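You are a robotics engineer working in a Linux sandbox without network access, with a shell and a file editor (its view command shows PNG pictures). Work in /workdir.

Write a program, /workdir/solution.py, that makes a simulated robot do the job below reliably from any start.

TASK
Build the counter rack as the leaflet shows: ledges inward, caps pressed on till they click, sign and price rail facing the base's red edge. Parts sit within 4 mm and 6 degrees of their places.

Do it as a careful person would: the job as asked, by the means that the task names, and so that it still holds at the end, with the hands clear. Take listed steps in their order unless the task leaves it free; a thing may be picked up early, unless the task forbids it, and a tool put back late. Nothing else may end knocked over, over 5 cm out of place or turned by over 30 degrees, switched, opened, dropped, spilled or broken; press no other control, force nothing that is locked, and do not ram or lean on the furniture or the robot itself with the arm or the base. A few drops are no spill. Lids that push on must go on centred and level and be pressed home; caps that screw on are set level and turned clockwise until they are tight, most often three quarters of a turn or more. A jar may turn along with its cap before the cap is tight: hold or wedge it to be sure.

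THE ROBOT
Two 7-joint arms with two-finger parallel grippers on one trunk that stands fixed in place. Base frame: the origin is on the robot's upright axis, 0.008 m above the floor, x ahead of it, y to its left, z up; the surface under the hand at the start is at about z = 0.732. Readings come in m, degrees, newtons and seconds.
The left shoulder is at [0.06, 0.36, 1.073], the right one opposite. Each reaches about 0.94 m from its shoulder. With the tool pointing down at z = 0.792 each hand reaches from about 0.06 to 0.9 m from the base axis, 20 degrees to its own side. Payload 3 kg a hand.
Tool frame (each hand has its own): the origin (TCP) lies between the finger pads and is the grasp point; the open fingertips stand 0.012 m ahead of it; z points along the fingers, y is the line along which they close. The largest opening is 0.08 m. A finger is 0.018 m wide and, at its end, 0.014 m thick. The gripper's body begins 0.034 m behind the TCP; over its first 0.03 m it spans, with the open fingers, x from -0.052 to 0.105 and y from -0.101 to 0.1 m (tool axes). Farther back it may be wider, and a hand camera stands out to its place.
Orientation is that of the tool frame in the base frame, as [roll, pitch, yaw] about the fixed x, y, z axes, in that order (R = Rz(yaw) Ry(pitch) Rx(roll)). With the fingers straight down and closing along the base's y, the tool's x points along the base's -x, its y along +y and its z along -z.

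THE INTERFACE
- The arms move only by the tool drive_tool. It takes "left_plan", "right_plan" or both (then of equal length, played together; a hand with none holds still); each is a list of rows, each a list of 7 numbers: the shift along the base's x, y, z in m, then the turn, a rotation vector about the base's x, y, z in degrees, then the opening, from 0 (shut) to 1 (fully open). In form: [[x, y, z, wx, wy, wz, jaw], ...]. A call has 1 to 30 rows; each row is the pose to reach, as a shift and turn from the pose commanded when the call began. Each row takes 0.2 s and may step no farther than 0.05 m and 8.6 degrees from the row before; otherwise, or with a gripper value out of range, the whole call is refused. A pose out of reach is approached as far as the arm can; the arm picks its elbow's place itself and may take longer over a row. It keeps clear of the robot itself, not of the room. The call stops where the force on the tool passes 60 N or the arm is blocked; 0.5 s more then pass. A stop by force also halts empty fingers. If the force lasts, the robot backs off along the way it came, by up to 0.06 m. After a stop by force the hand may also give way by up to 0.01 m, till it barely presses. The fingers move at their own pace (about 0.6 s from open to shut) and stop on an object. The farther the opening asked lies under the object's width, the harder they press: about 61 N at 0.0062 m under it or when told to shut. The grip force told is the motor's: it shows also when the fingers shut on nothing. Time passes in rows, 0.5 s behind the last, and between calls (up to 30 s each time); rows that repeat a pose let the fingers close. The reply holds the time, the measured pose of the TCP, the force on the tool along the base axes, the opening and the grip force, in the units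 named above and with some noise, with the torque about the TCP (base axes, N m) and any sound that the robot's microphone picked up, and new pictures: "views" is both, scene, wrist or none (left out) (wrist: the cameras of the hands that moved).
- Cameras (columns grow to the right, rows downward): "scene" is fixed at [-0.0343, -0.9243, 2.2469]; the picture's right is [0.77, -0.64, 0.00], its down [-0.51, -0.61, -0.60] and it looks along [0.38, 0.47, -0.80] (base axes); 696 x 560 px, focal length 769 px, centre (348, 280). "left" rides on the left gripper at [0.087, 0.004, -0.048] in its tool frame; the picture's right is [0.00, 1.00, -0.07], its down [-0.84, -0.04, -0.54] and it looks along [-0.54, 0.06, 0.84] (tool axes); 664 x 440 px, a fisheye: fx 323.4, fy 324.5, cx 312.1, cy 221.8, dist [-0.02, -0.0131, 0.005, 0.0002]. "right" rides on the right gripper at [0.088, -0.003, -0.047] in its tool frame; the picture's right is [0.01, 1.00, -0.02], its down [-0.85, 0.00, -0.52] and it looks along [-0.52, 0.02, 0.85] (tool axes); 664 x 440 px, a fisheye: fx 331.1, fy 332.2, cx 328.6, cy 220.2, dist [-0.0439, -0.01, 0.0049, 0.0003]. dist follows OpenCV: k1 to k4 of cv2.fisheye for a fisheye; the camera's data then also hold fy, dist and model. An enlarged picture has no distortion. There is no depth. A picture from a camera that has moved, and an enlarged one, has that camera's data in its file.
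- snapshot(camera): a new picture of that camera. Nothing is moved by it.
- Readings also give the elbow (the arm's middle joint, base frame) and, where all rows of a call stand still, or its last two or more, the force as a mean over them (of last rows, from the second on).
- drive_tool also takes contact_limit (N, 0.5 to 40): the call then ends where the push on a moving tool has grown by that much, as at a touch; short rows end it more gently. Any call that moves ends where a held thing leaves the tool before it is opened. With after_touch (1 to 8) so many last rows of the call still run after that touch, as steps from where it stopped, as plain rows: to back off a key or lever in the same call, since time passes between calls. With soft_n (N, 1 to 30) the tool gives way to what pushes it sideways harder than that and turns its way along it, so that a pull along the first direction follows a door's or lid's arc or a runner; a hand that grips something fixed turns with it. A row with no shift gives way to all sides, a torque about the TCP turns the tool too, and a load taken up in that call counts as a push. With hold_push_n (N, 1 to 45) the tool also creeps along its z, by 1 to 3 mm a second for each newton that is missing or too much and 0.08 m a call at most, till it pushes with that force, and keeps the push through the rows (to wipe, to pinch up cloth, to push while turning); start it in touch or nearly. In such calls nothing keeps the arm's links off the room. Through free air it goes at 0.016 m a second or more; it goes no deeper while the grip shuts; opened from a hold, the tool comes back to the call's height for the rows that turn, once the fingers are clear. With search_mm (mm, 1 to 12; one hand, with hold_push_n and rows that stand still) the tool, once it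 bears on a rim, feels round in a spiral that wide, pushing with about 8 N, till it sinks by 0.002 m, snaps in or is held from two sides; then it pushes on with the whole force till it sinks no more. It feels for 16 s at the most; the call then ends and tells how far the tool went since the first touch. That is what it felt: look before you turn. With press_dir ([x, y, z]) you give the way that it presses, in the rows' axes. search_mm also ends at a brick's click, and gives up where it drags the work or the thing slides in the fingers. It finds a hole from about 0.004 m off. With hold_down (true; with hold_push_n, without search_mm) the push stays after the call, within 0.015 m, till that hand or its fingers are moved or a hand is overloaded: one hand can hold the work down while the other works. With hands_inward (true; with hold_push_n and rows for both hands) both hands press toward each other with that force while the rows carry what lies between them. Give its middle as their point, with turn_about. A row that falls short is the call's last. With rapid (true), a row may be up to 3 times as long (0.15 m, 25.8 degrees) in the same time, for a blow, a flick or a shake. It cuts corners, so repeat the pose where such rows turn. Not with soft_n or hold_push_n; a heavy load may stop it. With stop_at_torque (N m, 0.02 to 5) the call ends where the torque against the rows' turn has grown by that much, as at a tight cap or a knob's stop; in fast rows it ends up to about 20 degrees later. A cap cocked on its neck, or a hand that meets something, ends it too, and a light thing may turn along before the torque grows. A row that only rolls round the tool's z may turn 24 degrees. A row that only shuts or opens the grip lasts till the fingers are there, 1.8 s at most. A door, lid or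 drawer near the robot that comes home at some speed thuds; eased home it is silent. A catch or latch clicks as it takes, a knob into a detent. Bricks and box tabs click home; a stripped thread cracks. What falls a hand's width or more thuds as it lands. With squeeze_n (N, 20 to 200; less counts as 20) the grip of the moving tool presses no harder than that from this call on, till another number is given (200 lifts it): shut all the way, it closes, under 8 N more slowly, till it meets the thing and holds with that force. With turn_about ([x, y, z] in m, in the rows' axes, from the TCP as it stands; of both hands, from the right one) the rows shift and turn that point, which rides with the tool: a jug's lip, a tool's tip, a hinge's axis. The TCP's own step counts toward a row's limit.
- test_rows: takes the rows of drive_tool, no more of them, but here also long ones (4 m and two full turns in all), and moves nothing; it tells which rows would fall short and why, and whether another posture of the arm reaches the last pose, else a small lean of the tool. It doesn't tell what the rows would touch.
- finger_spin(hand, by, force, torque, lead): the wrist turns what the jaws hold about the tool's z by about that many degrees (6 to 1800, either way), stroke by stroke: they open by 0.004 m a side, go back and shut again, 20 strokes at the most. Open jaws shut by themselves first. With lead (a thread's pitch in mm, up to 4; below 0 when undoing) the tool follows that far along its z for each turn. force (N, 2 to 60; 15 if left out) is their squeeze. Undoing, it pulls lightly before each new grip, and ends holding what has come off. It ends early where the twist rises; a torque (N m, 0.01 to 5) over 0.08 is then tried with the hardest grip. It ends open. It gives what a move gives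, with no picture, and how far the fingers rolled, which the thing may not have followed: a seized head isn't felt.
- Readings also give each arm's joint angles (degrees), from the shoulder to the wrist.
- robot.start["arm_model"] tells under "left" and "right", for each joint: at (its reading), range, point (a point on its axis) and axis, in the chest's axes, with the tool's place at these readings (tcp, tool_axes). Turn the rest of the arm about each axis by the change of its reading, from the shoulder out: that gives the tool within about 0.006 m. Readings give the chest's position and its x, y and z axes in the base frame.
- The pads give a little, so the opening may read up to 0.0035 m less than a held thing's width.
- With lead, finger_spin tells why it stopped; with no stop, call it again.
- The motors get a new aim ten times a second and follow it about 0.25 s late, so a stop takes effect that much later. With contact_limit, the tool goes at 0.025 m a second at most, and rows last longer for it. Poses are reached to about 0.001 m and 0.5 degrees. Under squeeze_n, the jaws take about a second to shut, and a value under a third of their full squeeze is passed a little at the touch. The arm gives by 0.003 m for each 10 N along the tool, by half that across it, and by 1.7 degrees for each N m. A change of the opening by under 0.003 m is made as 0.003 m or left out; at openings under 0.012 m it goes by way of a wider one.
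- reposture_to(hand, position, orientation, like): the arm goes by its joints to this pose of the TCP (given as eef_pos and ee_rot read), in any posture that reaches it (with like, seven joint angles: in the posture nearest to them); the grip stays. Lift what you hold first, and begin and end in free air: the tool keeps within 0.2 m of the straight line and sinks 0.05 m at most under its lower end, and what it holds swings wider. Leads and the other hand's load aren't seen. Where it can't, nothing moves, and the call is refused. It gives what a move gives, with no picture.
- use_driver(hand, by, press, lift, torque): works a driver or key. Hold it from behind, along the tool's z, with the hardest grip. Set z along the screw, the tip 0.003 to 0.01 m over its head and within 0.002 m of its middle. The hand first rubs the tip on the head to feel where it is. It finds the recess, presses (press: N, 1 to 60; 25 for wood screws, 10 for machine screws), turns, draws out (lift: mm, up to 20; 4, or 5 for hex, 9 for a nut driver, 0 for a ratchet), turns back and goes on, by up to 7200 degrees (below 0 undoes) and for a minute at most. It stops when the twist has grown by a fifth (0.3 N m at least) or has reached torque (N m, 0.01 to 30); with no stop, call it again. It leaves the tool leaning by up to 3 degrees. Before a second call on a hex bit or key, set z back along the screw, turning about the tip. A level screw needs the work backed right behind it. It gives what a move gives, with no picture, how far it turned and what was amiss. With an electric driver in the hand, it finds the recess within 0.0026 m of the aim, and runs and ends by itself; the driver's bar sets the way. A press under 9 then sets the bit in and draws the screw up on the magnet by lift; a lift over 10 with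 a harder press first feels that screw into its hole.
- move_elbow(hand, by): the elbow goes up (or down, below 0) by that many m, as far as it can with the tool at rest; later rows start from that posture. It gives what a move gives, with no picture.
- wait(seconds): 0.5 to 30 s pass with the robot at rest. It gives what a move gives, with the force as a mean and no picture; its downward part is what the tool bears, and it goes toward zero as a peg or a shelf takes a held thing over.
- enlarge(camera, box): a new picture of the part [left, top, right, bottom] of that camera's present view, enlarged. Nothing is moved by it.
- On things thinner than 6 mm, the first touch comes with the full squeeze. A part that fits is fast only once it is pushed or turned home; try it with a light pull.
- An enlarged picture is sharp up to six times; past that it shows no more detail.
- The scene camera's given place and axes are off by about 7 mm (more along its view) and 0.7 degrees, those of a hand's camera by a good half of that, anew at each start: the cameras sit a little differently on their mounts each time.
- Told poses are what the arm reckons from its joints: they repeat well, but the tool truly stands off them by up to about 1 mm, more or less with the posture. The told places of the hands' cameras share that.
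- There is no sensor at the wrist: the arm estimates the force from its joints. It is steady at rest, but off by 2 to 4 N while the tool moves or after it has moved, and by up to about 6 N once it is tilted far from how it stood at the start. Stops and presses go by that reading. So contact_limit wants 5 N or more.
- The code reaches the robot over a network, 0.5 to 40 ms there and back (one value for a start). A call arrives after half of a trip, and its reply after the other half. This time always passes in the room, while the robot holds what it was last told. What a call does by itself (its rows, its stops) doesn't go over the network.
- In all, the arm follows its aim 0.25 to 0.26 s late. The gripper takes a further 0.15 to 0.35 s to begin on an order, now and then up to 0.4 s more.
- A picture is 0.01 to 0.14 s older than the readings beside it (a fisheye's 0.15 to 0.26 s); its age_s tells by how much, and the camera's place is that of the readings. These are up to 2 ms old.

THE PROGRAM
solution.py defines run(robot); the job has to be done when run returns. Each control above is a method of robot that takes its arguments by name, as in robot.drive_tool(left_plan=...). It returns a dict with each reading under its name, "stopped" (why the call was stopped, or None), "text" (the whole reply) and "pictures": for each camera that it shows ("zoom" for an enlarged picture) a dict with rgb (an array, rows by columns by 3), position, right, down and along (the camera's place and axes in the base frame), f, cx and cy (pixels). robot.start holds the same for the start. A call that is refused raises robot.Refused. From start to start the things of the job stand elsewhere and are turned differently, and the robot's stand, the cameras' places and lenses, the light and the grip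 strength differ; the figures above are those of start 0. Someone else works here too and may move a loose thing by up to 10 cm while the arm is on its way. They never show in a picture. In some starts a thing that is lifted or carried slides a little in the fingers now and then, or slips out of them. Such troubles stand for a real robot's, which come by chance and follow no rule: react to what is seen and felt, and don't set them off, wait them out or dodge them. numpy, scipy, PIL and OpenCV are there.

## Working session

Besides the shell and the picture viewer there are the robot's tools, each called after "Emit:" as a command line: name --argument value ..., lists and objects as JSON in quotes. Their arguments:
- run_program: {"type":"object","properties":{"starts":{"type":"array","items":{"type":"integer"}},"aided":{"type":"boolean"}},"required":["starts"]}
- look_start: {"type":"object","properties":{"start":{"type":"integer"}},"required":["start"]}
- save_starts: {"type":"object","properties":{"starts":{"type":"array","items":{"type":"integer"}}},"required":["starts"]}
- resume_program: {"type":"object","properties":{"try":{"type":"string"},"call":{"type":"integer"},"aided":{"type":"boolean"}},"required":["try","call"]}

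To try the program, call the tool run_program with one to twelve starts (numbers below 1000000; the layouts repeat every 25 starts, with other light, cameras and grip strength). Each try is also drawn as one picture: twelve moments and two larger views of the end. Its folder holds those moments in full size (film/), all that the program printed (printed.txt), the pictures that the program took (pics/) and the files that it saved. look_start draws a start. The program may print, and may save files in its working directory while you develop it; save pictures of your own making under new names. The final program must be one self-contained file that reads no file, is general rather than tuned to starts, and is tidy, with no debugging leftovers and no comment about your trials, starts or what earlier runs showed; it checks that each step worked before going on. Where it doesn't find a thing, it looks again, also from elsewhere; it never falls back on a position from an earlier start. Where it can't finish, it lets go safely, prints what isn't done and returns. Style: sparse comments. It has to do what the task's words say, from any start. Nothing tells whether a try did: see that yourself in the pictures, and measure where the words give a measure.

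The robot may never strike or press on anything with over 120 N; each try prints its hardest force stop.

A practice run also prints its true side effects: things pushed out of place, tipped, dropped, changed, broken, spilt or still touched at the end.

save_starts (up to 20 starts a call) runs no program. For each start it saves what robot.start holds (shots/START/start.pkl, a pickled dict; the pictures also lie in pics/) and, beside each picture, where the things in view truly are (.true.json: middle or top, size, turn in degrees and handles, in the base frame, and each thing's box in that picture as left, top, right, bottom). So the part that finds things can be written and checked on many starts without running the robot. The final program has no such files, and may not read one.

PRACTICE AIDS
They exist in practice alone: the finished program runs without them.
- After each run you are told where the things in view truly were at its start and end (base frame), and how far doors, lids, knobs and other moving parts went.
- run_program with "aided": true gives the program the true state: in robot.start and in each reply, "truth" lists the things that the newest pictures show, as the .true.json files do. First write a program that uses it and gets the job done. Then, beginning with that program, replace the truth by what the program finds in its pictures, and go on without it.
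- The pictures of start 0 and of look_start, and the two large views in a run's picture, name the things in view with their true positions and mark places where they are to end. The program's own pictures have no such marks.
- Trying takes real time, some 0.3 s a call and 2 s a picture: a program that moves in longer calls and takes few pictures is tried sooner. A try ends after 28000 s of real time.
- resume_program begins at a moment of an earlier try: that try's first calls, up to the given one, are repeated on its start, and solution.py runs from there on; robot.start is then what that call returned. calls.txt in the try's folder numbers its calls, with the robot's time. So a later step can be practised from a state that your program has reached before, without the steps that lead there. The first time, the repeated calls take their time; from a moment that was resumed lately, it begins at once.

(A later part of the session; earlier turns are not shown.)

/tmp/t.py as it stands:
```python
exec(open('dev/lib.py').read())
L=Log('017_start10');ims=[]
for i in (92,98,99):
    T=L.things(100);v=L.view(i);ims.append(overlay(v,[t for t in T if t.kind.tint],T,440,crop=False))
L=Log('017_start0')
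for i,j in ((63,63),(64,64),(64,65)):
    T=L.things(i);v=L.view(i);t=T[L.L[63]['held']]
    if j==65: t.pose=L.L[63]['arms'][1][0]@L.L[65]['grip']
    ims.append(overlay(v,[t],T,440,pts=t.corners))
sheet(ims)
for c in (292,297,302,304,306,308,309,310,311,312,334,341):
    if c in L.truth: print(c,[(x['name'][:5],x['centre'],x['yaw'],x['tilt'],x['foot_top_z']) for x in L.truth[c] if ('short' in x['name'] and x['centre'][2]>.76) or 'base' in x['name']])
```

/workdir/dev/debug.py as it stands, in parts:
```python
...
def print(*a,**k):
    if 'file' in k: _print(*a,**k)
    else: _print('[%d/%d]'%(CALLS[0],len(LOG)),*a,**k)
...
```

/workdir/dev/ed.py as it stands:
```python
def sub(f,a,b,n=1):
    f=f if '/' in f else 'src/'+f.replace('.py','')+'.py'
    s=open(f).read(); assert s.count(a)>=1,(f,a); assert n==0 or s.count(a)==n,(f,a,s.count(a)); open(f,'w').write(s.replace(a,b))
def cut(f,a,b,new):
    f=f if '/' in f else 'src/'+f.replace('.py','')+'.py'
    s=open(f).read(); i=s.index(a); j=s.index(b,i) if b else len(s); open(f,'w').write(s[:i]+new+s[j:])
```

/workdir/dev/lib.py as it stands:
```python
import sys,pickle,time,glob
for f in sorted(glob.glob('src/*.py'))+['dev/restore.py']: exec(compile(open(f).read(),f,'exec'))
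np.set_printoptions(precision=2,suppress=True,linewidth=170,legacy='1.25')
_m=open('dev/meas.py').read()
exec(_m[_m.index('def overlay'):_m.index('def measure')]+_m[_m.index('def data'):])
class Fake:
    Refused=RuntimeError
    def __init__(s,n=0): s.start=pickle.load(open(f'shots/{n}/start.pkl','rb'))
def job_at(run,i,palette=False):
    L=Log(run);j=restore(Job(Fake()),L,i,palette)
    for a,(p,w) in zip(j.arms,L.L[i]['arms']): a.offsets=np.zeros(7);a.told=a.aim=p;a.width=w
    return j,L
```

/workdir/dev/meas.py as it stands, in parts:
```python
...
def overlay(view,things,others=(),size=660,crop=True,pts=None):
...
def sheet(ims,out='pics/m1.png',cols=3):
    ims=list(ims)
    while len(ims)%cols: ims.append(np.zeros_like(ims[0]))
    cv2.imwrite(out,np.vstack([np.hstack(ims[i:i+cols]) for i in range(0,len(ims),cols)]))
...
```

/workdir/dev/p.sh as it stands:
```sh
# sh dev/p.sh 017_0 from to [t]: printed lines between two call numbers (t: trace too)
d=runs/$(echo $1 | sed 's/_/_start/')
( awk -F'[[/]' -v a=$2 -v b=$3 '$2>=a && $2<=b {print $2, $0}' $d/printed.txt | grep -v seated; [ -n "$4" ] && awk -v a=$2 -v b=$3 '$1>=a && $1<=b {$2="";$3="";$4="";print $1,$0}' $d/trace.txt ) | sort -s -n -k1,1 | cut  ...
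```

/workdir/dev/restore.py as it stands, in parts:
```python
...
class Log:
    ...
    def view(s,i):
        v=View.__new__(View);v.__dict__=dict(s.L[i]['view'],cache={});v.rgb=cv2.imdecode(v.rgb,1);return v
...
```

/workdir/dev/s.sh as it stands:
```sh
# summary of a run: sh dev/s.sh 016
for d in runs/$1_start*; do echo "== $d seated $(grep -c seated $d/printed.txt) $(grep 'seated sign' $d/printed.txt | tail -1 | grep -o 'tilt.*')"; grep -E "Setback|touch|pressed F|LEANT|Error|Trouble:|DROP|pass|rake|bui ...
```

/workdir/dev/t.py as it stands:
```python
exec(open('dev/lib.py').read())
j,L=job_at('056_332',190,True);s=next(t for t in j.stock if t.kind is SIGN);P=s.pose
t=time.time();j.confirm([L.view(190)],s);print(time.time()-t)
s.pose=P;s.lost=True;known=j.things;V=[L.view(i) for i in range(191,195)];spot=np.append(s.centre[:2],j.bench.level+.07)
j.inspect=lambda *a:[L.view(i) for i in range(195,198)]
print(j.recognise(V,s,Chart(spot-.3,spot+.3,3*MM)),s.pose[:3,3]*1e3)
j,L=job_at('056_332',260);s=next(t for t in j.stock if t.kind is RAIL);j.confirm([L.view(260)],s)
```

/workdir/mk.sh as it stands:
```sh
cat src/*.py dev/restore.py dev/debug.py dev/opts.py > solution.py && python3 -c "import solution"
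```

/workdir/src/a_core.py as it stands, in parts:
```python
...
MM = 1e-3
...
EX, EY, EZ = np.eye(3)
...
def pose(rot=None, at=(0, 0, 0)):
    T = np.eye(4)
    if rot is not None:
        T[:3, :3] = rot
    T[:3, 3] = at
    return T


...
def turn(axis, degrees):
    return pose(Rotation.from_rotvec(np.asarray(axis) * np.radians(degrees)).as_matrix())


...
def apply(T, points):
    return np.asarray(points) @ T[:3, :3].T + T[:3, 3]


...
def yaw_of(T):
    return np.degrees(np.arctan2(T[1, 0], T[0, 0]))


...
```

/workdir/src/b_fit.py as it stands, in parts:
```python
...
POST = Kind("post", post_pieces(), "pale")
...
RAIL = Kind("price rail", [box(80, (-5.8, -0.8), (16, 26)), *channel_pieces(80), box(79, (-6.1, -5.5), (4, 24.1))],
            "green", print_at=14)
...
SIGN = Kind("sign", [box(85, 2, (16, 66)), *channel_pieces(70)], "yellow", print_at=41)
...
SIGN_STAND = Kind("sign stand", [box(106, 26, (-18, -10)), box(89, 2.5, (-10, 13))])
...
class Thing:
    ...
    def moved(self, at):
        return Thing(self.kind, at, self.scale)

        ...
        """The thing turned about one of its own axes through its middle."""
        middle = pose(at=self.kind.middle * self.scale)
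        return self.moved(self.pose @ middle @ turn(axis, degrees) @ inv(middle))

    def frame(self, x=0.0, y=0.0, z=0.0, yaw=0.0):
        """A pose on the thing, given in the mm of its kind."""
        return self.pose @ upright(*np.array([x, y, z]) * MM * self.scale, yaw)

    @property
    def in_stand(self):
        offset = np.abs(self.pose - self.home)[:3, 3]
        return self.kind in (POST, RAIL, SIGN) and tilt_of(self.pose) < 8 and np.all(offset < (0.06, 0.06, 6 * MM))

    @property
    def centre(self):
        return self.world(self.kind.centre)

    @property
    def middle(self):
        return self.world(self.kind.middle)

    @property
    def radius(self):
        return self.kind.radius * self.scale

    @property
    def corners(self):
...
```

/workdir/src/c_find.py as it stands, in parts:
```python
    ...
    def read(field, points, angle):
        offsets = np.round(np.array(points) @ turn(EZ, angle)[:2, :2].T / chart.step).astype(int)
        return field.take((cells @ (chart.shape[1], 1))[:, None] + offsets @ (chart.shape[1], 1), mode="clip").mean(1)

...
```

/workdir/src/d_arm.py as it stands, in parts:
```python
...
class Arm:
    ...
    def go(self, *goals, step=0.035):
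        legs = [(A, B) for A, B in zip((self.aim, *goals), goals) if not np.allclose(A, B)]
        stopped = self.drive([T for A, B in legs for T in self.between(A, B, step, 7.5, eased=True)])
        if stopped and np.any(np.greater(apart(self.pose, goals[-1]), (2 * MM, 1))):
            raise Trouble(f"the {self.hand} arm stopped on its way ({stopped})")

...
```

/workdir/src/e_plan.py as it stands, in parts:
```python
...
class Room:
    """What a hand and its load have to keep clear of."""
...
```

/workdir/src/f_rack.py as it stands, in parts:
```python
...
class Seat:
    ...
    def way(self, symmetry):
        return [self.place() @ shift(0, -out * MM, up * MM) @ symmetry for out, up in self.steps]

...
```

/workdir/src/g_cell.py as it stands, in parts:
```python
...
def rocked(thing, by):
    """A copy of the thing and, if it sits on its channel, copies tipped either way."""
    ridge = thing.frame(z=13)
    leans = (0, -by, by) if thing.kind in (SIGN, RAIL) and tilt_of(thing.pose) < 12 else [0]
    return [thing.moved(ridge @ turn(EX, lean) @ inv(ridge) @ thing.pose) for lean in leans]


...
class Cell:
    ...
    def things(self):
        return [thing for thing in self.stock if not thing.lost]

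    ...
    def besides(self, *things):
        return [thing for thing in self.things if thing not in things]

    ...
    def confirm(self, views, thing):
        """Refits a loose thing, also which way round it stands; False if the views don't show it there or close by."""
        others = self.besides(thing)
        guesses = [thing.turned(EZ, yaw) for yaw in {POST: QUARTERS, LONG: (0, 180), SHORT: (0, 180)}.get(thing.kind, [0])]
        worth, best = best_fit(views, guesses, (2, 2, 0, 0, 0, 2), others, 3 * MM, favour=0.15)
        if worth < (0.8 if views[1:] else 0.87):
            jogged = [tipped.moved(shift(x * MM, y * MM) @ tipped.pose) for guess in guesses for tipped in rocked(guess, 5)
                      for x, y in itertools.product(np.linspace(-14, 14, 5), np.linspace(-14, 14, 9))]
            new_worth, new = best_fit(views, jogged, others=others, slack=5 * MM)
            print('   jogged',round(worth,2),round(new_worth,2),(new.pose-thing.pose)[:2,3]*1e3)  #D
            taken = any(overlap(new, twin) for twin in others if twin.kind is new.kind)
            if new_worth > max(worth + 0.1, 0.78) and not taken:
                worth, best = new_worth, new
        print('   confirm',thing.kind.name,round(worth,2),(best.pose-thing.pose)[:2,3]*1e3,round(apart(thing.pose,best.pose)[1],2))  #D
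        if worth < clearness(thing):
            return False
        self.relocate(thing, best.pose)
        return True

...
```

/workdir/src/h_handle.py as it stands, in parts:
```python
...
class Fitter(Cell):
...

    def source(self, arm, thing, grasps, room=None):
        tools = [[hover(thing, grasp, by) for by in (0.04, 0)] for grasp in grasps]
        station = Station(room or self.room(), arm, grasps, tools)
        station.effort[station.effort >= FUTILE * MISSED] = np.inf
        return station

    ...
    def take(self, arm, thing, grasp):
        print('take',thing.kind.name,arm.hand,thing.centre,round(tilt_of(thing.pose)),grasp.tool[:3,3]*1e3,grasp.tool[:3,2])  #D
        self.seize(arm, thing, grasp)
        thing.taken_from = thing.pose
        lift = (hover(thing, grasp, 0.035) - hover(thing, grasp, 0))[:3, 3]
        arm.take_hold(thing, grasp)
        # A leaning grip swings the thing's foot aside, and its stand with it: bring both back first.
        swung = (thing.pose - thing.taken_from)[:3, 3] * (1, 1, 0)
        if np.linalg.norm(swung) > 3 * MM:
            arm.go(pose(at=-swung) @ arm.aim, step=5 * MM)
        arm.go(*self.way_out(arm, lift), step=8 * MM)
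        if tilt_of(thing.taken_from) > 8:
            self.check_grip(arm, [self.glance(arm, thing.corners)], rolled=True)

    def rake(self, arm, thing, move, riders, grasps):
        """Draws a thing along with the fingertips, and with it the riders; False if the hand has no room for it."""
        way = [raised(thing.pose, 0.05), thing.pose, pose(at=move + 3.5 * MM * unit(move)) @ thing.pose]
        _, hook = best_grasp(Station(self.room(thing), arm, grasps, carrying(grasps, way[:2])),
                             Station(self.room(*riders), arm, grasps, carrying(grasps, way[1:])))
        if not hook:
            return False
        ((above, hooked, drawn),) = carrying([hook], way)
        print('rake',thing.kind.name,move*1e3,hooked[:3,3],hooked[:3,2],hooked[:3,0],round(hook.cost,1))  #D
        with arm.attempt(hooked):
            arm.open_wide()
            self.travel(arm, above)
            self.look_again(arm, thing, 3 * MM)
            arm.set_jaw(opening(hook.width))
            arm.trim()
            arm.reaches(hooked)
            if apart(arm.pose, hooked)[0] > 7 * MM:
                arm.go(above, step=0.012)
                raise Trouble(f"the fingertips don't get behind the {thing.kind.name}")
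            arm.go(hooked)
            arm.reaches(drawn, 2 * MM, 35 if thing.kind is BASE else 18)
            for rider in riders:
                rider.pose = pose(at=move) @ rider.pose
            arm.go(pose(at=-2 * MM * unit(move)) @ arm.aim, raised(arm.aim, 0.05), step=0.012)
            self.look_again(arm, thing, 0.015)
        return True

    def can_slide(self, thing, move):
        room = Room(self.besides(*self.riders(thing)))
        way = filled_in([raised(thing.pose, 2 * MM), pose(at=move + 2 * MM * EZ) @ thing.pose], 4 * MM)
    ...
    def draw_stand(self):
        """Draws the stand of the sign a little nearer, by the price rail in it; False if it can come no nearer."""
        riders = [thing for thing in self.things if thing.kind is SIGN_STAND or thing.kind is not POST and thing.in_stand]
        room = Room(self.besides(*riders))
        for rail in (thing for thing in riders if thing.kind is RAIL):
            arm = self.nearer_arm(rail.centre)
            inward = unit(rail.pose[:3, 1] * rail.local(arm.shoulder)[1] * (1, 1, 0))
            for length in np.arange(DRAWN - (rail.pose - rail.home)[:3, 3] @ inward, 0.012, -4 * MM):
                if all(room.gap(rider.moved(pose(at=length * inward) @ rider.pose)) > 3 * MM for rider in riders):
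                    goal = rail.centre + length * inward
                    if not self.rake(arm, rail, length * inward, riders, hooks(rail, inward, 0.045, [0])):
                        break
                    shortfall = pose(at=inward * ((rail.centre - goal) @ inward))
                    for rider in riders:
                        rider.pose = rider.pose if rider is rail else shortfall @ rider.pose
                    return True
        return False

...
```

```bash
cd /workdir && export OMP_NUM_THREADS=1 && cat > /tmp/e.py <<'EOF'
exec(open('dev/ed.py').read())
cut('g_cell','            jogged = [tipped','            new_worth, new = best_fit','''            grid = list(itertools.product(np.linspace(-14, 14, 5), np.linspace(-14, 14, 9), [0]))
            jogged = [tipped.moved(pose(at=move * MM) @ tipped.pose) for guess in guesses for tipped in rocked(guess, 5)
                      for move in apply(turn(EZ, yaw_of(thing.pose)), grid)]
''')
EOF
python3 /tmp/e.py; python3 dev/t.py | grep confirm; for d in runs/05[2456]_start*; do awk '/take sign/{s=$0;f=1} f&&/confirm price rail/{sub(/.*\] \[/,"[",s); sub(/.*rail/,""); print s,$0; exit}' $d/printed.txt; done
```

```text
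   confirm sign 0.94 [3.65 0.18] 0.14
   confirm price rail 0.96 [9.97 1.29] 0.2
[ 0.   -0.07 -1.  ]  0.93 [0.66 0.55] 0.12
[ 0.34  0.   -0.94]  0.98 [ 0.1  -0.12] 0.13
[ 0.    0.14 -0.99]  0.83 [ 5.03 -0.64] 0.04
[ 0.    0.14 -0.99]  0.8 [8.67 0.62] 5.02
[ 0.    0.34 -0.94]  0.68 [-1.81  0.63] 0.25
[ 0.    0.34 -0.94]  0.58 [-2.73 -1.21] 0.34
[ 0.    0.14 -0.99]  0.75 [ 0.33 -0.45] 0.04
[-0.33 -0.28 -0.9 ]  0.42 [ 1.19 -1.6 ] 1.94
[ 0.   -0.21 -0.98]  0.97 [ 8.08 -1.78] 0.43
[ 0.    0.14 -0.99]  0.93 [6.31 1.31] 0.01
[ 0.    0.21 -0.98]  0.96 [8.81 0.51] 0.09
[ 0.16  0.34 -0.93]  0.86 [ 12.86 -18.62] 6.1
[ 0.    0.14 -0.99]  0.78 [-3.22  0.24] 0.37
[-0.34  0.   -0.94]  0.98 [ 0.36 -0.02] 0.0
[ 0.34 -0.14 -0.93]  0.93 [ 8.24 -1.5 ] 2.86
[ 0.34  0.   -0.94]  0.95 [ 0.41 -0.23] 0.07
[ 0.    0.14 -0.99]  0.81 [-0.21 -0.99] 0.56
[ 0.    0.14 -0.99]  0.89 [5.44 0.25] 0.06
[ 0.   -0.07 -1.  ]  0.93 [ 1.11 -0.17] 0.15
[ 0.   -0.07 -1.  ]  0.97 [1.62 0.35] 0.11
[ 0.    0.21 -0.98]  0.91 [-0.21  0.5 ] 0.01
[-0.17 -0.14 -0.98]  0.95 [ 5.61 -0.76] 1.47
[ 0.    0.21 -0.98]  0.92 [10.61 -0.21] 0.16
[-0.17  0.28 -0.95]  0.93 [11.85 -5.35] 5.46
[ 0.  0. -1.]  0.91 [12.28  1.89] 5.63
[ 0.    0.28 -0.96]  0.87 [13.15 -1.07] 0.39
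```

```bash
cd /workdir && for k in 1 2 3 4 5 6 7 8 9 10; do echo $k $(grep -c swung data/src_bak$k/h_*.py) $(grep -A6 "def take_hold" data/src_bak$k/d_arm.py | grep -c "thing.pose =\|held.pose ="); done; sh dev/p.sh 056_332 1226 1232 t
```

```text
1 0 0
2 3 0
3 3 0
4 3 0
5 3 0
6 3 0
7 3 0
8 3 0
9 3 0
10 3 0
[1226/254]    confirm sign 0.93 [ 0.31 -0.07] 0.01
1227    left [0.8794, 0.2921, 0.8523] [-0.9, -0.9, -0.7] 0.0166
1228    left [0.8792, 0.2918, 0.8287] [-0.5, 0.4, -0.6] 0.0166
[1229/254]    width 2.9 3.9
1229    left [0.8794, 0.2918, 0.8293] [-1.3, 1.1, 1.3] 0.0029
[1230/254] mount sign left
1230    left [0.8797, 0.292, 0.8636] [0.1, 0.3, -2.1] 0.0029
1231    left [0.803, 0.1519, 0.9583] [1.1, 0.4, -2.7] 0.0029
1232    left [0.803, 0.1523, 0.958] [-0.1, 0.4, -0.8] 0.0029 left hand out of reach, approached as far as the arm can: row 1
```

```bash
cd /workdir && export OMP_NUM_THREADS=1 && cat > /tmp/e.py <<'EOF'
exec(open('dev/ed.py').read())
cut('h_handle',"        # A leaning grip swings","        arm.go(*self.way_out",'''        if thing in self.on_stand:
            # A leaning grip swings the thing's foot aside, and its stand follows part of the way.
            self.shift_stand(0.65 * (arm.pose @ arm.grip - thing.pose)[:3, 3] * (1, 1, 0), thing)
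''')
sub('h_handle','''    def source(self, arm''','''    @property
    def on_stand(self):
        """The stand of the sign, and what still sits on it."""
        return [thing for thing in self.things if thing.kind is SIGN_STAND or thing.kind is not POST and thing.in_stand]

    def shift_stand(self, move, pusher):
        for thing in self.on_stand:
            if thing is not pusher:
                thing.pose = pose(at=move) @ thing.pose

    def source(self, arm''')
sub('h_handle','''        riders = [thing for thing in self.things if thing.kind is SIGN_STAND or thing.kind is not POST and thing.in_stand]
        room = Room(self.besides(*riders))
''','''        riders, room = self.on_stand, Room(self.besides(*self.on_stand))
''')
cut('h_handle',"                    shortfall = pose","                    return True\n        return False\n\n    def check_grip",'''                    self.shift_stand(inward * ((rail.centre - goal) @ inward), rail)
''')
EOF
python3 /tmp/e.py; sed -n '/def draw_stand/,/def check_grip/p' src/h_handle.py; awk 'length>125 && !/#D$/' src/*.py; python3 dev/dry.py 7 | cut -c1-60 & python3 dev/dry.py 10 | cut -c1-60; wait; sh mk.sh; sed -i 's/ | grep -v "rail stands other"//' dev/s.sh; cp -r src data/src_bak12
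```

```text
    def draw_stand(self):
        """Draws the stand of the sign a little nearer, by the price rail in it; False if it can come no nearer."""
        riders, room = self.on_stand, Room(self.besides(*self.on_stand))
        for rail in (thing for thing in riders if thing.kind is RAIL):
            arm = self.nearer_arm(rail.centre)
            inward = unit(rail.pose[:3, 1] * rail.local(arm.shoulder)[1] * (1, 1, 0))
            for length in np.arange(DRAWN - (rail.pose - rail.home)[:3, 3] @ inward, 0.012, -4 * MM):
                if all(room.gap(rider.moved(pose(at=length * inward) @ rider.pose)) > 3 * MM for rider in riders):
                    goal = rail.centre + length * inward
                    if not self.rake(arm, rail, length * inward, riders, hooks(rail, inward, 0.045, [0])):
                        break
                    self.shift_stand(inward * ((rail.centre - goal) @ inward), rail)
                    return True
        return False

    def check_grip(self, arm, views, rolled=False):
== 7 cpu 55 moves 738 aside ['long', 'long', 'short', 'cap']
== 10 cpu 66 moves 744 aside ['long', 'long', 'short', 'cap'
```

Emit:
run_program --starts '[338,332,339,340,341,342,343]'

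```text
start 338: the program ran to its end; ended at 5298 s after 3115 calls; force stops 0; side effects: rack long beam on the floor; picture: runs/057_start338/film.png
truly, at the start (base frame, m): shelf board middle [0.666, 0.407, 0.764], turned -2.0 degrees; yellow header sign middle [0.887, 0.263, 0.796], turned 95.0 degrees; green price rail middle [0.84, 0.259, 0.777], turned -85.0 degrees; shelf board middle [0.654, 0.226, 0.764], turned -19.0 degrees; counter rack base middle [0.746, -0.041, 0.768], turned -95.0 degrees; long beam middle [0.637, 0.0, 0.759], turned -95.0 degrees; long beam middle [0.557, 0.01, 0.759], turned -89.0 degrees; short beam middle [0.775, -0.216, 0.759], turned 9.0 degrees; short beam middle [0.813, -0.255, 0.759], turned -1.0 degrees; short beam middle [0.807, -0.288, 0.759], turned -1.0 degrees; long beam middle [0.609, -0.344, 0.759], turned -93.0 degrees; long beam middle [0.558, -0.255, 0.759], turned -101.0 degrees; short beam middle [0.833, -0.34, 0.759], turned -8.0 degrees; rack post middle [0.838, -0.446, 0.84], turned 89.0 degrees; rack post middle [0.787, -0.445, 0.84], turned -1.0 degrees; rack post middle [0.846, -0.502, 0.84], turned -1.0 degrees
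truly, at the end (base frame, m): shelf board middle [0.666, 0.407, 0.764], turned -2.0 degrees; yellow header sign middle [0.887, 0.263, 0.796], turned 95.0 degrees; green price rail middle [0.84, 0.259, 0.777], turned -85.0 degrees; shelf board middle [0.654, 0.226, 0.764], turned -19.0 degrees; counter rack base middle [0.668, -0.026, 0.768], turned -95.0 degrees; long beam middle [0.733, -0.359, 0.759], turned 165.0 degrees; long beam middle [0.254, 0.059, 0.016], turned -82.0 degrees; short beam middle [0.775, -0.216, 0.759], turned 9.0 degrees; short beam middle [0.678, 0.075, 0.815], turned 175.0 degrees; short beam middle [0.66, -0.128, 0.815], turned -5.0 degrees; long beam middle [0.728, -0.032, 0.815], turned 85.0 degrees; long beam middle [0.558, -0.255, 0.759], turned -101.0 degrees; short beam middle [0.833, -0.34, 0.759], turned -8.0 degrees; rack post middle [0.721, -0.133, 0.84], turned 85.0 degrees; rack post middle [0.617, 0.081, 0.84], turned -95.0 degrees; rack post middle [0.6, -0.123, 0.84], turned -4.0 degrees
                                                                                                                                                                                                                                                                                                                                                                                                                                                                                                                                                                                                                                                                                                                                                                                                                                                                                                                                                                                                                                                                                                                                                                                                                                                                                                                                                                                                     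                                                                                                                                                                                                                                                                                                                                                                                                                                                                                                                                                                                                                                                                                                                                                                                                                                                                                                                                                                                                                                                                                                                                                                    
real 4471 cpu 779 mem 488

start 332: the program ran to its end; ended at 1487 s after 1030 calls; force stops 0; side effects: none; picture: runs/057_start332/film.png
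truly, at the start (base frame, m): shelf board middle [0.694, 0.421, 0.761], turned -24.0 degrees; yellow header sign middle [0.916, 0.283, 0.793], turned -83.0 degrees; green price rail middle [0.868, 0.277, 0.774], turned -83.0 degrees; shelf board middle [0.678, 0.199, 0.761], turned 3.0 degrees; counter rack base middle [0.785, -0.031, 0.764], turned -82.0 degrees; long beam middle [0.614, 0.006, 0.755], turned -92.0 degrees; long beam middle [0.568, -0.047, 0.755], turned -91.0 degrees; short beam middle [0.796, -0.203, 0.755], turned 17.0 degrees; short beam middle [0.794, -0.253, 0.755], turned 2.0 degrees; short beam middle [0.782, -0.295, 0.755], turned -1.0 degrees; long beam middle [0.643, -0.311, 0.755], turned -80.0 degrees; long beam middle [0.579, -0.281, 0.755], turned -92.0 degrees; short beam middle [0.822, -0.359, 0.755], turned 2.0 degrees; rack post middle [0.79, -0.413, 0.839], turned 125.0 degrees; rack post middle [0.747, -0.443, 0.839], turned 35.0 degrees; rack post middle [0.832, -0.455, 0.839], turned 30.0 degrees
truly, at the end (base frame, m): shelf board middle [0.66, -0.025, 0.821], turned -82.0 degrees; yellow header sign middle [0.725, -0.016, 0.932], turned -82.0 degrees; green price rail middle [0.595, -0.034, 0.913], turned -82.0 degrees; shelf board middle [0.661, -0.025, 0.908], turned 98.0 degrees; counter rack base middle [0.66, -0.025, 0.764], turned -82.0 degrees; long beam middle [0.722, -0.017, 0.9], turned 98.0 degrees; long beam middle [0.6, -0.034, 0.9], turned -82.0 degrees; short beam middle [0.675, -0.129, 0.9], turned 8.0 degrees; short beam middle [0.647, 0.079, 0.813], turned -172.0 degrees; short beam middle [0.675, -0.13, 0.813], turned 8.0 degrees; long beam middle [0.599, -0.034, 0.813], turned -82.0 degrees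; long beam middle [0.722, -0.017, 0.813], turned 98.0 degrees; short beam middle [0.647, 0.079, 0.9], turned -173.0 degrees; rack post middle [0.709, 0.088, 0.839], turned -172.0 degrees; rack post middle [0.585, 0.072, 0.839], turned -82.0 degrees; rack post middle [0.737, -0.122, 0.839], turned 98.0 degrees
                                                                                                                                                                                                                                                                                                                                                                                                                                                                                                                                                                                                                                                                                                                                                                                                                                                                                                                                                                                                                                                                                                                                                                                                                                                                                                                                                                                                                                                                                                                                                                                                                                                                                                                                                                                                                                                                                                                                                                                                                                                                                                                                                                        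                                                                                                                                                                                                                                                                                                                                                                                                 
real 1552 cpu 162 mem 428

start 339: the program ran to its end; ended at 1499 s after 1014 calls; force stops 0; side effects: none; picture: runs/057_start339/film.png
truly, at the start (base frame, m): shelf board middle [0.62, 0.502, 0.751], turned 20.0 degrees; yellow header sign middle [0.863, 0.39, 0.784], turned -99.0 degrees; green price rail middle [0.814, 0.398, 0.764], turned -99.0 degrees; shelf board middle [0.632, 0.331, 0.751], turned 8.0 degrees; counter rack base middle [0.79, 0.101, 0.754], turned -83.0 degrees; long beam middle [0.65, 0.05, 0.745], turned -84.0 degrees; long beam middle [0.566, 0.086, 0.745], turned -98.0 degrees; short beam middle [0.793, -0.072, 0.745], turned 13.0 degrees; short beam middle [0.814, -0.112, 0.745], turned 13.0 degrees; short beam middle [0.834, -0.167, 0.745], turned 0.0 degrees; long beam middle [0.67, -0.177, 0.745], turned -76.0 degrees; long beam middle [0.608, -0.229, 0.745], turned -67.0 degrees; short beam middle [0.801, -0.219, 0.745], turned 6.0 degrees; rack post middle [0.912, -0.266, 0.832], turned 80.0 degrees; rack post middle [0.858, -0.257, 0.832], turned -10.0 degrees; rack post middle [0.911, -0.327, 0.832], turned -10.0 degrees
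truly, at the end (base frame, m): shelf board middle [0.629, 0.032, 0.813], turned 97.0 degrees; yellow header sign middle [0.697, 0.04, 0.929], turned -83.0 degrees; green price rail middle [0.562, 0.024, 0.909], turned -83.0 degrees; shelf board middle [0.629, 0.031, 0.904], turned 97.0 degrees; counter rack base middle [0.629, 0.032, 0.754], turned -83.0 degrees; long beam middle [0.566, 0.025, 0.895], turned -83.0 degrees; long beam middle [0.694, 0.039, 0.805], turned 97.0 degrees; short beam middle [0.643, -0.076, 0.805], turned 7.0 degrees; short beam middle [0.617, 0.141, 0.805], turned -173.0 degrees; short beam middle [0.643, -0.076, 0.895], turned 7.0 degrees; long beam middle [0.566, 0.025, 0.805], turned -83.0 degrees; long beam middle [0.694, 0.04, 0.895], turned 97.0 degrees; short beam middle [0.617, 0.141, 0.896], turned -173.0 degrees; rack post middle [0.682, 0.15, 0.832], turned -173.0 degrees; rack post middle [0.708, -0.069, 0.832], turned 97.0 degrees; rack post middle [0.552, 0.134, 0.832], turned -83.0 degrees
                                                                                                                                                                                                                                                                                                                                                                                                                                                                                                                                                                                                                                                                                                                                                                                                                                                                                                                                                                                                                                                                                                                                                                                                                                                                                                                                                                                                    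                                                                                                                                                                                                                                                                                                                                                                                                                                                                                                                                                                                                                                                                                                                                                                                                                                                                                                                                                                                                                                                                                                                                                                     
real 1605 cpu 176 mem 417

start 340: the program ran to its end; ended at 1543 s after 1063 calls; force stops 0; side effects: none; picture: runs/057_start340/film.png
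truly, at the start (base frame, m): shelf board middle [0.717, 0.386, 0.754], turned -4.0 degrees; yellow header sign middle [0.934, 0.215, 0.788], turned -109.0 degrees; green price rail middle [0.885, 0.232, 0.767], turned 71.0 degrees; shelf board middle [0.697, 0.188, 0.754], turned -9.0 degrees; counter rack base middle [0.773, -0.055, 0.757], turned -99.0 degrees; long beam middle [0.615, -0.066, 0.748], turned -78.0 degrees; long beam middle [0.542, -0.073, 0.748], turned -95.0 degrees; short beam middle [0.798, -0.232, 0.748], turned -13.0 degrees; short beam middle [0.786, -0.27, 0.748], turned -10.0 degrees; short beam middle [0.8, -0.322, 0.748], turned 8.0 degrees; long beam middle [0.624, -0.347, 0.748], turned -85.0 degrees; long beam middle [0.557, -0.354, 0.748], turned -83.0 degrees; short beam middle [0.821, -0.368, 0.748], turned -2.0 degrees; rack post middle [0.841, -0.448, 0.837], turned 89.0 degrees; rack post middle [0.786, -0.447, 0.837], turned -1.0 degrees; rack post middle [0.851, -0.51, 0.837], turned -3.0 degrees
truly, at the end (base frame, m): shelf board middle [0.669, -0.035, 0.818], turned -99.0 degrees; yellow header sign middle [0.738, -0.047, 0.936], turned -99.0 degrees; green price rail middle [0.601, -0.024, 0.916], turned -99.0 degrees; shelf board middle [0.67, -0.034, 0.91], turned 81.0 degrees; counter rack base middle [0.669, -0.035, 0.757], turned -99.0 degrees; long beam middle [0.735, -0.046, 0.809], turned 81.0 degrees; long beam middle [0.605, -0.024, 0.902], turned -99.0 degrees; short beam middle [0.688, 0.076, 0.809], turned 171.0 degrees; short beam middle [0.652, -0.146, 0.809], turned -9.0 degrees; short beam middle [0.652, -0.145, 0.902], turned -9.0 degrees; long beam middle [0.605, -0.024, 0.809], turned -99.0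 degrees; long beam middle [0.735, -0.046, 0.902], turned 81.0 degrees; short beam middle [0.688, 0.076, 0.902], turned 171.0 degrees; rack post middle [0.754, 0.066, 0.837], turned 171.0 degrees; rack post middle [0.622, 0.087, 0.837], turned -99.0 degrees; rack post middle [0.718, -0.157, 0.837], turned 81.0 degrees
                                                                                                                                                                                                                                                                                                                                                                                                                                                                                                                                                                                                                                                                                                                                                                                                                                                                                                                                                                                                                                                                                                                                                                                                                                                                                                                                                                                                                                                                                                                                                                                                                                                                                                                                                                                                                                                                                                                                                                                                                                                                                                                                                                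                                                                                                                                                                                                                                                                                                                                                                                                         
real 1685 cpu 223 mem 411

start 341: the program ran to its end; ended at 1495 s after 997 calls; force stops 0; side effects: none; picture: runs/057_start341/film.png
truly, at the start (base frame, m): shelf board middle [0.634, 0.491, 0.759], turned 0.0 degrees; yellow header sign middle [0.898, 0.381, 0.792], turned -102.0 degrees; green price rail middle [0.851, 0.391, 0.772], turned 78.0 degrees; shelf board middle [0.642, 0.305, 0.759], turned -3.0 degrees; counter rack base middle [0.762, 0.062, 0.763], turned -80.0 degrees; long beam middle [0.613, 0.045, 0.754], turned -88.0 degrees; long beam middle [0.548, 0.113, 0.754], turned -77.0 degrees; short beam middle [0.776, -0.112, 0.754], turned -3.0 degrees; short beam middle [0.802, -0.153, 0.754], turned 12.0 degrees; short beam middle [0.814, -0.187, 0.754], turned 15.0 degrees; long beam middle [0.644, -0.292, 0.754], turned -74.0 degrees; long beam middle [0.579, -0.202, 0.754], turned -87.0 degrees; short beam middle [0.84, -0.235, 0.754], turned 4.0 degrees; rack post middle [0.838, -0.286, 0.837], turned 104.0 degrees; rack post middle [0.788, -0.299, 0.837], turned 14.0 degrees; rack post middle [0.862, -0.34, 0.837], turned 14.0 degrees
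truly, at the end (base frame, m): shelf board middle [0.629, 0.055, 0.82], turned 101.0 degrees; yellow header sign middle [0.694, 0.068, 0.93], turned -79.0 degrees; green price rail middle [0.564, 0.042, 0.911], turned -79.0 degrees; shelf board middle [0.629, 0.055, 0.906], turned -79.0 degrees; counter rack base middle [0.629, 0.056, 0.763], turned -79.0 degrees; long beam middle [0.69, 0.066, 0.812], turned 101.0 degrees; long beam middle [0.568, 0.044, 0.812], turned -79.0 degrees; short beam middle [0.61, 0.159, 0.812], turned -169.0 degrees; short beam middle [0.649, -0.048, 0.898], turned 11.0 degrees; short beam middle [0.649, -0.048, 0.812], turned 11.0 degrees; long beam middle [0.69, 0.068, 0.898], turned 101.0 degrees; long beam middle [0.568, 0.044, 0.898], turned -79.0 degrees; short beam middle [0.61, 0.159, 0.898], turned -169.0 degrees; rack post middle [0.548, 0.148, 0.837], turned -80.0 degrees; rack post middle [0.587, -0.06, 0.837], turned 11.0 degrees; rack post middle [0.71, -0.037, 0.837], turned 101.0 degrees
                                                                                                                                                                                                                                                                                                                                                                                                                                                                                                                                                                                                                                                                                                                                                                                                                                                                                                                                                                                                                                                                                                                                                                                                                                                                                                                                                                                                   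                                                                                                                                                                                                                                                                                                                                                                                                                                                                                                                                                                                                                                                                                                                                                                                                                                                                                                                                                                                                                                                                                                                                                                      
real 1528 cpu 184 mem 407

start 342: the program ran to its end; ended at 1376 s after 945 calls; force stops 0; side effects: none; picture: runs/057_start342/film.png
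truly, at the start (base frame, m): shelf board middle [0.654, 0.478, 0.767], turned 27.0 degrees; yellow header sign middle [0.878, 0.334, 0.8], turned -103.0 degrees; green price rail middle [0.829, 0.345, 0.78], turned -103.0 degrees; shelf board middle [0.658, 0.282, 0.767], turned 11.0 degrees; counter rack base middle [0.768, 0.056, 0.77], turned -82.0 degrees; long beam middle [0.629, 0.018, 0.761], turned -90.0 degrees; long beam middle [0.563, 0.046, 0.761], turned -88.0 degrees; short beam middle [0.813, -0.131, 0.761], turned -10.0 degrees; short beam middle [0.834, -0.173, 0.761], turned -10.0 degrees; short beam middle [0.835, -0.238, 0.761], turned -9.0 degrees; long beam middle [0.638, -0.224, 0.761], turned -90.0 degrees; long beam middle [0.582, -0.23, 0.761], turned -92.0 degrees; short beam middle [0.839, -0.275, 0.761], turned -5.0 degrees; rack post middle [0.85, -0.342, 0.848], turned 73.0 degrees; rack post middle [0.801, -0.322, 0.848], turned -22.0 degrees; rack post middle [0.837, -0.402, 0.848], turned -23.0 degrees
truly, at the end (base frame, m): shelf board middle [0.655, 0.039, 0.829], turned 98.0 degrees; yellow header sign middle [0.722, 0.05, 0.944], turned -82.0 degrees; green price rail middle [0.587, 0.03, 0.924], turned -82.0 degrees; shelf board middle [0.656, 0.041, 0.919], turned 98.0 degrees; counter rack base middle [0.655, 0.04, 0.77], turned -82.0 degrees; long beam middle [0.719, 0.048, 0.821], turned 98.0 degrees; long beam middle [0.718, 0.05, 0.911], turned 98.0 degrees; short beam middle [0.67, -0.068, 0.911], turned 8.0 degrees; short beam middle [0.64, 0.148, 0.821], turned -172.0 degrees; short beam middle [0.64, 0.148, 0.911], turned -172.0 degrees; long beam middle [0.592, 0.032, 0.911], turned -82.0 degrees; long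 beam middle [0.592, 0.032, 0.821], turned -82.0 degrees; short beam middle [0.67, -0.068, 0.821], turned 8.0 degrees; rack post middle [0.575, 0.14, 0.848], turned -82.0 degrees; rack post middle [0.735, -0.06, 0.848], turned 98.0 degrees; rack post middle [0.606, -0.078, 0.848], turned 8.0 degrees
                                                                                                                                                                                                                                                                                                                                                                                                                                                                                                                                                                                                                                                                                                                                                                                                                                                                                                                                                                                                                                                                                                                                                                                                                                                                                                                                                                                                                                                                                                                                                                                                                                                                                                                                                                                                                                                                                                                                                                                                                                                                                                                                                                                   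                                                                                                                                                                                                                                                                                                                                                                                      
real 1504 cpu 169 mem 414

start 343: the program ran to its end; ended at 1984 s after 1276 calls; force stops 0; side effects: none; picture: runs/057_start343/film.png
truly, at the start (base frame, m): shelf board middle [0.625, 0.489, 0.752], turned 10.0 degrees; yellow header sign middle [0.863, 0.348, 0.785], turned -89.0 degrees; green price rail middle [0.815, 0.347, 0.765], turned -89.0 degrees; shelf board middle [0.641, 0.259, 0.752], turned 8.0 degrees; counter rack base middle [0.751, 0.04, 0.756], turned -74.0 degrees; long beam middle [0.597, -0.023, 0.747], turned -107.0 degrees; long beam middle [0.551, 0.019, 0.747], turned -90.0 degrees; short beam middle [0.83, -0.111, 0.747], turned 5.0 degrees; short beam middle [0.812, -0.179, 0.747], turned 7.0 degrees; short beam middle [0.816, -0.21, 0.747], turned 10.0 degrees; long beam middle [0.645, -0.276, 0.747], turned -99.0 degrees; long beam middle [0.57, -0.283, 0.747], turned -93.0 degrees; short beam middle [0.774, -0.254, 0.747], turned 8.0 degrees; rack post middle [0.86, -0.297, 0.831], turned 91.0 degrees; rack post middle [0.808, -0.297, 0.831], turned 1.0 degrees; rack post middle [0.871, -0.355, 0.831], turned -1.0 degrees
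truly, at the end (base frame, m): shelf board middle [0.655, -0.02, 0.9], turned -73.0 degrees; yellow header sign middle [0.718, -0.003, 0.924], turned -74.0 degrees; green price rail middle [0.592, -0.039, 0.905], turned -74.0 degrees; shelf board middle [0.656, -0.02, 0.813], turned 106.0 degrees; counter rack base middle [0.655, -0.02, 0.756], turned -74.0 degrees; long beam middle [0.596, -0.038, 0.892], turned -74.0 degrees; long beam middle [0.715, -0.003, 0.805], turned 106.0 degrees; short beam middle [0.626, 0.081, 0.892], turned -163.0 degrees; short beam middle [0.626, 0.081, 0.805], turned -164.0 degrees; short beam middle [0.685, -0.121, 0.892], turned 16.0 degrees; long beam middle [0.715, -0.003, 0.892], turned 106.0 degrees; long beam middle [0.596, -0.037, 0.805], turned -74.0 degrees; short beam middle [0.685, -0.121, 0.805], turned 16.0 degrees; rack post middle [0.686, 0.1, 0.831], turned -164.0 degrees; rack post middle [0.565, 0.064, 0.831], turned -74.0 degrees; rack post middle [0.625, -0.14, 0.831], turned 16.0 degrees
                                                                                                                                                                                                                                                                                                                                                                                                                                                                                                                                                                                                                                                                                                                                                                                                                                                                                                                                                                                                                                                                                                                                                                                                                                                                                                                                                                                          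                                                                                                                                                                                                                                                                                                                                                                                                                                                                                                                                                                                                                                                                                                                                                                                                                                                                                                                                                                                                                                                                                                                                                                               
real 2067 cpu 289 mem 420
```

```bash
cd /workdir; sh dev/s.sh 057 9; n=$(grep -m1 "long beam slipped" runs/057_start338/printed.txt | sed 's/^\[\([0-9]*\).*/\1/'); sh dev/p.sh 057_338 $((n-22)) $((n+2)) t | cut -c1-130
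```

```text
== runs/057_start332 seated 41 tilt 3.8
[866/178] rake price rail [-36.5   -4.24  -0.  ] [0.88 0.29 0.79] [ 0.34  0.04 -0.94] [0.9
[876/179] Setback: a price rail stands otherwise than it seemed
[897/183] rake price rail [-36.13  -4.09  -0.  ] [0.88 0.28 0.79] [ 0.34  0.04 -0.94] [-0.
[1030/207] The rack is built.
== runs/057_start338 seated 11 
[310/64] Setback: a short beam is not where it was
[489/103] Setback: a long beam slipped out of the fingers
[590/130] Setback: a long beam is nowhere to be seen
[686/157] Setback: a long beam is nowhere to be seen
[786/184] Setback: a long beam is nowhere to be seen
[894/211] Setback: a long beam is nowhere to be seen
[1002/238] Setback: a long beam is nowhere to be seen
[1118/268] Setback: a long beam is nowhere to be seen
[1207/292] Setback: a long beam is nowhere to be seen
== runs/057_start339 seated 30 tilt 4.1
[1014/204] The rack is built.
== runs/057_start340 seated 43 tilt 3.8
[864/172] rake price rail [-34.81  11.71   0.  ] [0.9  0.23 0.79] [ 0.47 -0.16 -0.87] [-0.
[882/175] Setback: a sign is not where it was
[972/195] Setback: a price rail stands otherwise than it seemed
[991/199] rake price rail [-16.71   5.63   0.  ] [0.88 0.23 0.79] [ 0.32 -0.11 -0.94] [-0.
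[1063/212] The rack is built.
== runs/057_start341 seated 55 tilt 3.5
[503/108] Setback: a short beam is not where it was
[885/189] rake price rail [-42.9    8.83   0.  ] [0.87 0.38 0.79] [ 0.33 -0.07 -0.94] [-0.
[893/190] Setback: a price rail stands otherwise than it seemed
[913/194] rake price rail [-41.8   11.85   0.  ] [0.87 0.39 0.79] [ 0.33 -0.09 -0.94] [-0.
[997/211] The rack is built.
== runs/057_start342 seated 30 tilt 3.8
[945/197] The rack is built.
== runs/057_start343 seated 59 tilt 3.7
[343/63] Setback: a post slipped out of the fingers
[406/76] pass [ 0.64 -0.24  0.94] [ 0.04 -0.84 -0.54] [ 0.21  0.73 -0.65] [  0.61   0.   1
[487/89]    touch 1 0 [-3.1  2.9  0. ] [-2.95  8.2   0.76]
[821/164] Setback: a board slipped out of the fingers
[962/190] Setback: a cap slipped out of the fingers
[1015/203] pass [0.56 0.24 1.07] [-0.16  0.97 -0.18] [ 0.14 -0.98 -0.1 ] [ 0.    0.   15.2
[1276/247] The rack is built.
[467/100]    leg 2 [0.04 0.25 0.12] [-0.17  0.04 -0.03] [0.1 1.2 2.4]
467    right [0.7348, -0.0133, 0.8282] [0.1, 1.2, 2.4] 0.0038
468    right [0.7348, -0.0134, 0.828] [-0.1, 1.1, 1.7] 0.0137
469    right [0.7512, -0.015, 0.9777] [-0.9, 0.3, -1.2] 0.0137
470    right [0.7513, -0.015, 0.9776] [-0.8, 0.3, -1.2] 0.0137
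[472/102]    costs [[1.4], [1.6], [1.5]]
[472/102] take long beam left [0.55 0.01 0.76] 0 [-18.81   0.    23.73] [-0.5   0.   -0.87]
473    right [0.6269, -0.1937, 1.019] [-0.4, 0.7, 0.5] 0.0137
474    right [0.5037, -0.372, 1.0591] [0.9, 1.3, 0.2] 0.0137
475    right [0.5039, -0.3718, 1.059] [0.8, 1.4, 0.0] 0.0137 right hand out of reach, approached as far as the arm can: row 1
476    right [0.3793, -0.5503, 1.0992] [-0.8, 1.5, 0.1] 0.0137
477    right [0.3798, -0.5499, 1.0999] [-0.7, 1.0, -0.2] 0.0137 right hand out of reach, approached as far as the arm can: row 1
478    left [0.481, 0.1195, 0.9958] [-0.2, -1.4, 0.6] 0.0799
479    left [0.5401, 0.0112, 0.8516] [-0.1, 0.9, 2.0] 0.0799
480    left [0.5402, 0.0116, 0.8513] [-0.6, 0.5, 0.8] 0.0799 left hand out of reach, approached as far as the arm can: row 1
481    left [0.5519, 0.0279, 0.8112] [-0.8, -0.7, 0.4] 0.0799
482    left [0.5519, 0.0278, 0.8116] [-0.8, -0.6, 0.4] 0.0799
[483/103]    confirm long beam 0.98 [-0.54  0.28] 0.14
484    left [0.5512, 0.0283, 0.7953] [-0.7, 0.4, 0.1] 0.0173
485    left [0.5517, 0.0281, 0.7717] [0.0, 0.6, 1.1] 0.0173
[486/103]    width 3.8 4.6
486    left [0.5508, 0.0289, 0.7716] [0.2, 0.6, 0.8] 0.0038
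[487/103] mount lower front beam left
487    left [0.5509, 0.0284, 0.8068] [0.8, 0.5, -0.3] 0.0038
488    left [0.5622, 0.0453, 0.8869] [-0.2, -0.9, -1.5] 0.0038
[489/103] Setback: a long beam slipped out of the fingers
489    left [0.5623, 0.0453, 0.9699] [-0.2, 1.2, 0.4] 0.0 stopped in row 5 (left hand): the held thing left the tool; the commande
[490/103]   HEARD ['heard: thud']
490    left [0.5624, 0.0453, 0.9699] [0.1, 1.4, -0.1] 0.013 heard: thud
491    left [0.5587, 0.076, 1.0649] [-1.3, 0.2, 0.4] 0.013
```

```bash
cd /workdir; F="  rack \|costs\|leg\|track\|grip\|width\|mount"; sh dev/p.sh 057_332 866 925 | grep -v "$F" | cut -c1-100; sh dev/p.sh 057_341 885 940 | grep -v "$F" | cut -c1-100;  sh dev/p.sh 057_340 864 1010 | grep -v "$F" | cut -c1-110
```

```text
[866/178] rake price rail [-36.5   -4.24  -0.  ] [0.88 0.29 0.79] [ 0.34  0.04 -0.94] [0.93 0.11 0.3
[876/179]    jogged 0.61 0.97 [ 0.71 -9.61]
[876/179]    confirm price rail 0.97 [ 0.71 -9.61] 0.17
[876/179] Setback: a price rail stands otherwise than it seemed
[897/183] rake price rail [-36.13  -4.09  -0.  ] [0.88 0.28 0.79] [ 0.34  0.04 -0.94] [-0.93 -0.11 -
[905/184]    jogged 0.8 0.8 [-0.05 -0.24]
[905/184]    confirm price rail 0.8 [-0.05 -0.24] 0.04
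[911/185]    jogged 0.69 0.82 [3.43 0.14]
[911/185]    confirm price rail 0.82 [3.43 0.14] 5.0
[911/185] take sign left [0.88 0.28 0.79] 0 [-13.52  -1.46  67.68] [ 0.    0.21 -0.98]
[915/186]    confirm sign 0.97 [0.75 0.14] 0.09
[885/189] rake price rail [-42.9    8.83   0.  ] [0.87 0.38 0.79] [ 0.33 -0.07 -0.94] [-0.92  0.19 -
[893/190]    jogged 0.78 0.77 [0.68 3.86]
[893/190]    confirm price rail 0.78 [0.67 3.84] 4.19
[893/190] Setback: a price rail stands otherwise than it seemed
[913/194] rake price rail [-41.8   11.85   0.  ] [0.87 0.39 0.79] [ 0.33 -0.09 -0.94] [-0.9   0.26 -
[918/195]    jogged 0.83 0.83 [ 0.13 -0.  ]
[918/195]    confirm price rail 0.83 [0.13 0.01] 0.02
[924/196]    confirm price rail 0.88 [0.25 0.11] 0.64
[924/196] take price rail left [0.82 0.4  0.77] 0 [ 0.   -3.67 29.13] [ 0.    0.07 -1.  ]
[928/197]    confirm price rail 0.96 [ 0.2  -0.56] 0.03
[864/172] rake price rail [-34.81  11.71   0.  ] [0.9  0.23 0.79] [ 0.47 -0.16 -0.87] [-0.82  0.28 -0.5 ] 1.0
[873/173]    confirm price rail 0.97 [ 0.82 -0.29] 0.11
[879/174]    confirm price rail 0.93 [ 3.87 -1.11] 0.06
[879/174] take sign left [0.9  0.23 0.79] 0 [-14.37  -2.39  71.23] [ 0.    0.34 -0.94]
[882/175]    jogged 0.63 0.73 [3.67 7.93]
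[882/175]    confirm sign 0.63 [ 0.8  -0.17] 0.03
[882/175] Setback: a sign is not where it was
[896/179]    hunt sign 0.81 0.21 [0.9  0.23 0.79] 9 low 18.0
[905/182]    hunt sign 0.83 0.31 [0.9  0.23 0.79] 8 low 17.4
[905/182]    confirm price rail 0.89 [-0.5   0.09] 0.01
[926/186] take sign left [0.9  0.23 0.79] 8 [-28.74  -1.46  71.5 ] [ 0.    0.21 -0.98]
[936/187]    confirm sign 0.9 [-0.07 -0.03] 0.09
[943/188]    slid 0.76 0.98 [0.22]
[967/194] take price rail left [0.86 0.24 0.77] 0 [-14.37  -2.41  33.1 ] [ 0.   -0.14 -0.99]
[972/195]    jogged 0.65 0.93 [12.48 -4.43]
[972/195]    confirm price rail 0.93 [12.48 -4.43] 0.11
[972/195] Setback: a price rail stands otherwise than it seemed
[991/199] rake price rail [-16.71   5.63   0.  ] [0.88 0.23 0.79] [ 0.32 -0.11 -0.94] [-0.89  0.3  -0.34] 0.7
[1000/200]    confirm price rail 0.96 [0.15 0.14] 0.01
[1006/201]    confirm price rail 0.91 [ 2.36 -0.78] 0.15
[1006/201] take price rail left [0.85 0.24 0.77] 0 [-43.1   -1.93  33.02] [ 0.   -0.21 -0.98]
[1010/202]    confirm price rail 0.92 [ 0.2  -0.23] 0.08
```

```bash
cd /workdir && export OMP_NUM_THREADS=1 && cat > dev/t.py <<'EOF'
exec(open('dev/lib.py').read())
ims=[]
for run,i in (('057_332',178),('057_341',189),('057_340',174)):
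    L=Log(run);print(run,np.round(L.L[30]['bench'][1][0],3))
    for k in (24,i+1): print('  ',[(t.kind.name,(t.centre*1e3).round(1),round(yaw_of(t.pose),1)) for t in L.things(k) if t.kind in (SIGN,RAIL)])
    T=L.things(i+1);ims.append(cv2.resize(overlay(L.view(i),[t for t in T if t.kind in(SIGN,RAIL)],T),(460,460)))
sheet(ims)
EOF
python3 dev/t.py; grep -h "located \(sign\|price\)" runs/05[67]_start332/printed.txt; grep "take sign" runs/057_start341/printed.txt
```

```text
057_332 [-1.    0.03 -0.53]
   [('price rail', array([865.7, 287.1, 773.9]), -83.4), ('sign', array([915.8, 282.9, 791.4]), -83.4)]
   [('price rail', array([866.4, 277.5, 773.9]), -83.5), ('sign', array([915.8, 282.9, 791.4]), -83.4)]
057_341 [-0.99 -0.12 -0.52]
   [('price rail', array([851.6, 390.5, 772.6]), 78.1), ('sign', array([897.8, 380.9, 790. ]), -101.8)]
   [('price rail', array([860.2, 391.6, 772.6]), 74.2), ('sign', array([694.1,  67.2, 928.2]), -79.4)]
057_340 [-1.    0.08 -0.52]
   [('price rail', array([886.4, 231.4, 767.7]), 71.4), ('sign', array([933.9, 215.6, 786.2]), -108.7)]
   [('price rail', array([856.3, 241.7, 767.7]), 71.2)]
[78/20]    located price rail 0.6 [0.86 0.28] 0.84
[78/20]    located sign 0.74 [0.91 0.28] 0.94
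[79/20]    located price rail 0.61 [0.86 0.28] 0.84
[79/20]    located sign 0.75 [0.91 0.28] 0.94
[843/182] take sign left [0.9  0.38 0.79] 0 [ 2.34 -1.46 67.09] [-0.33  0.21 -0.92]
```

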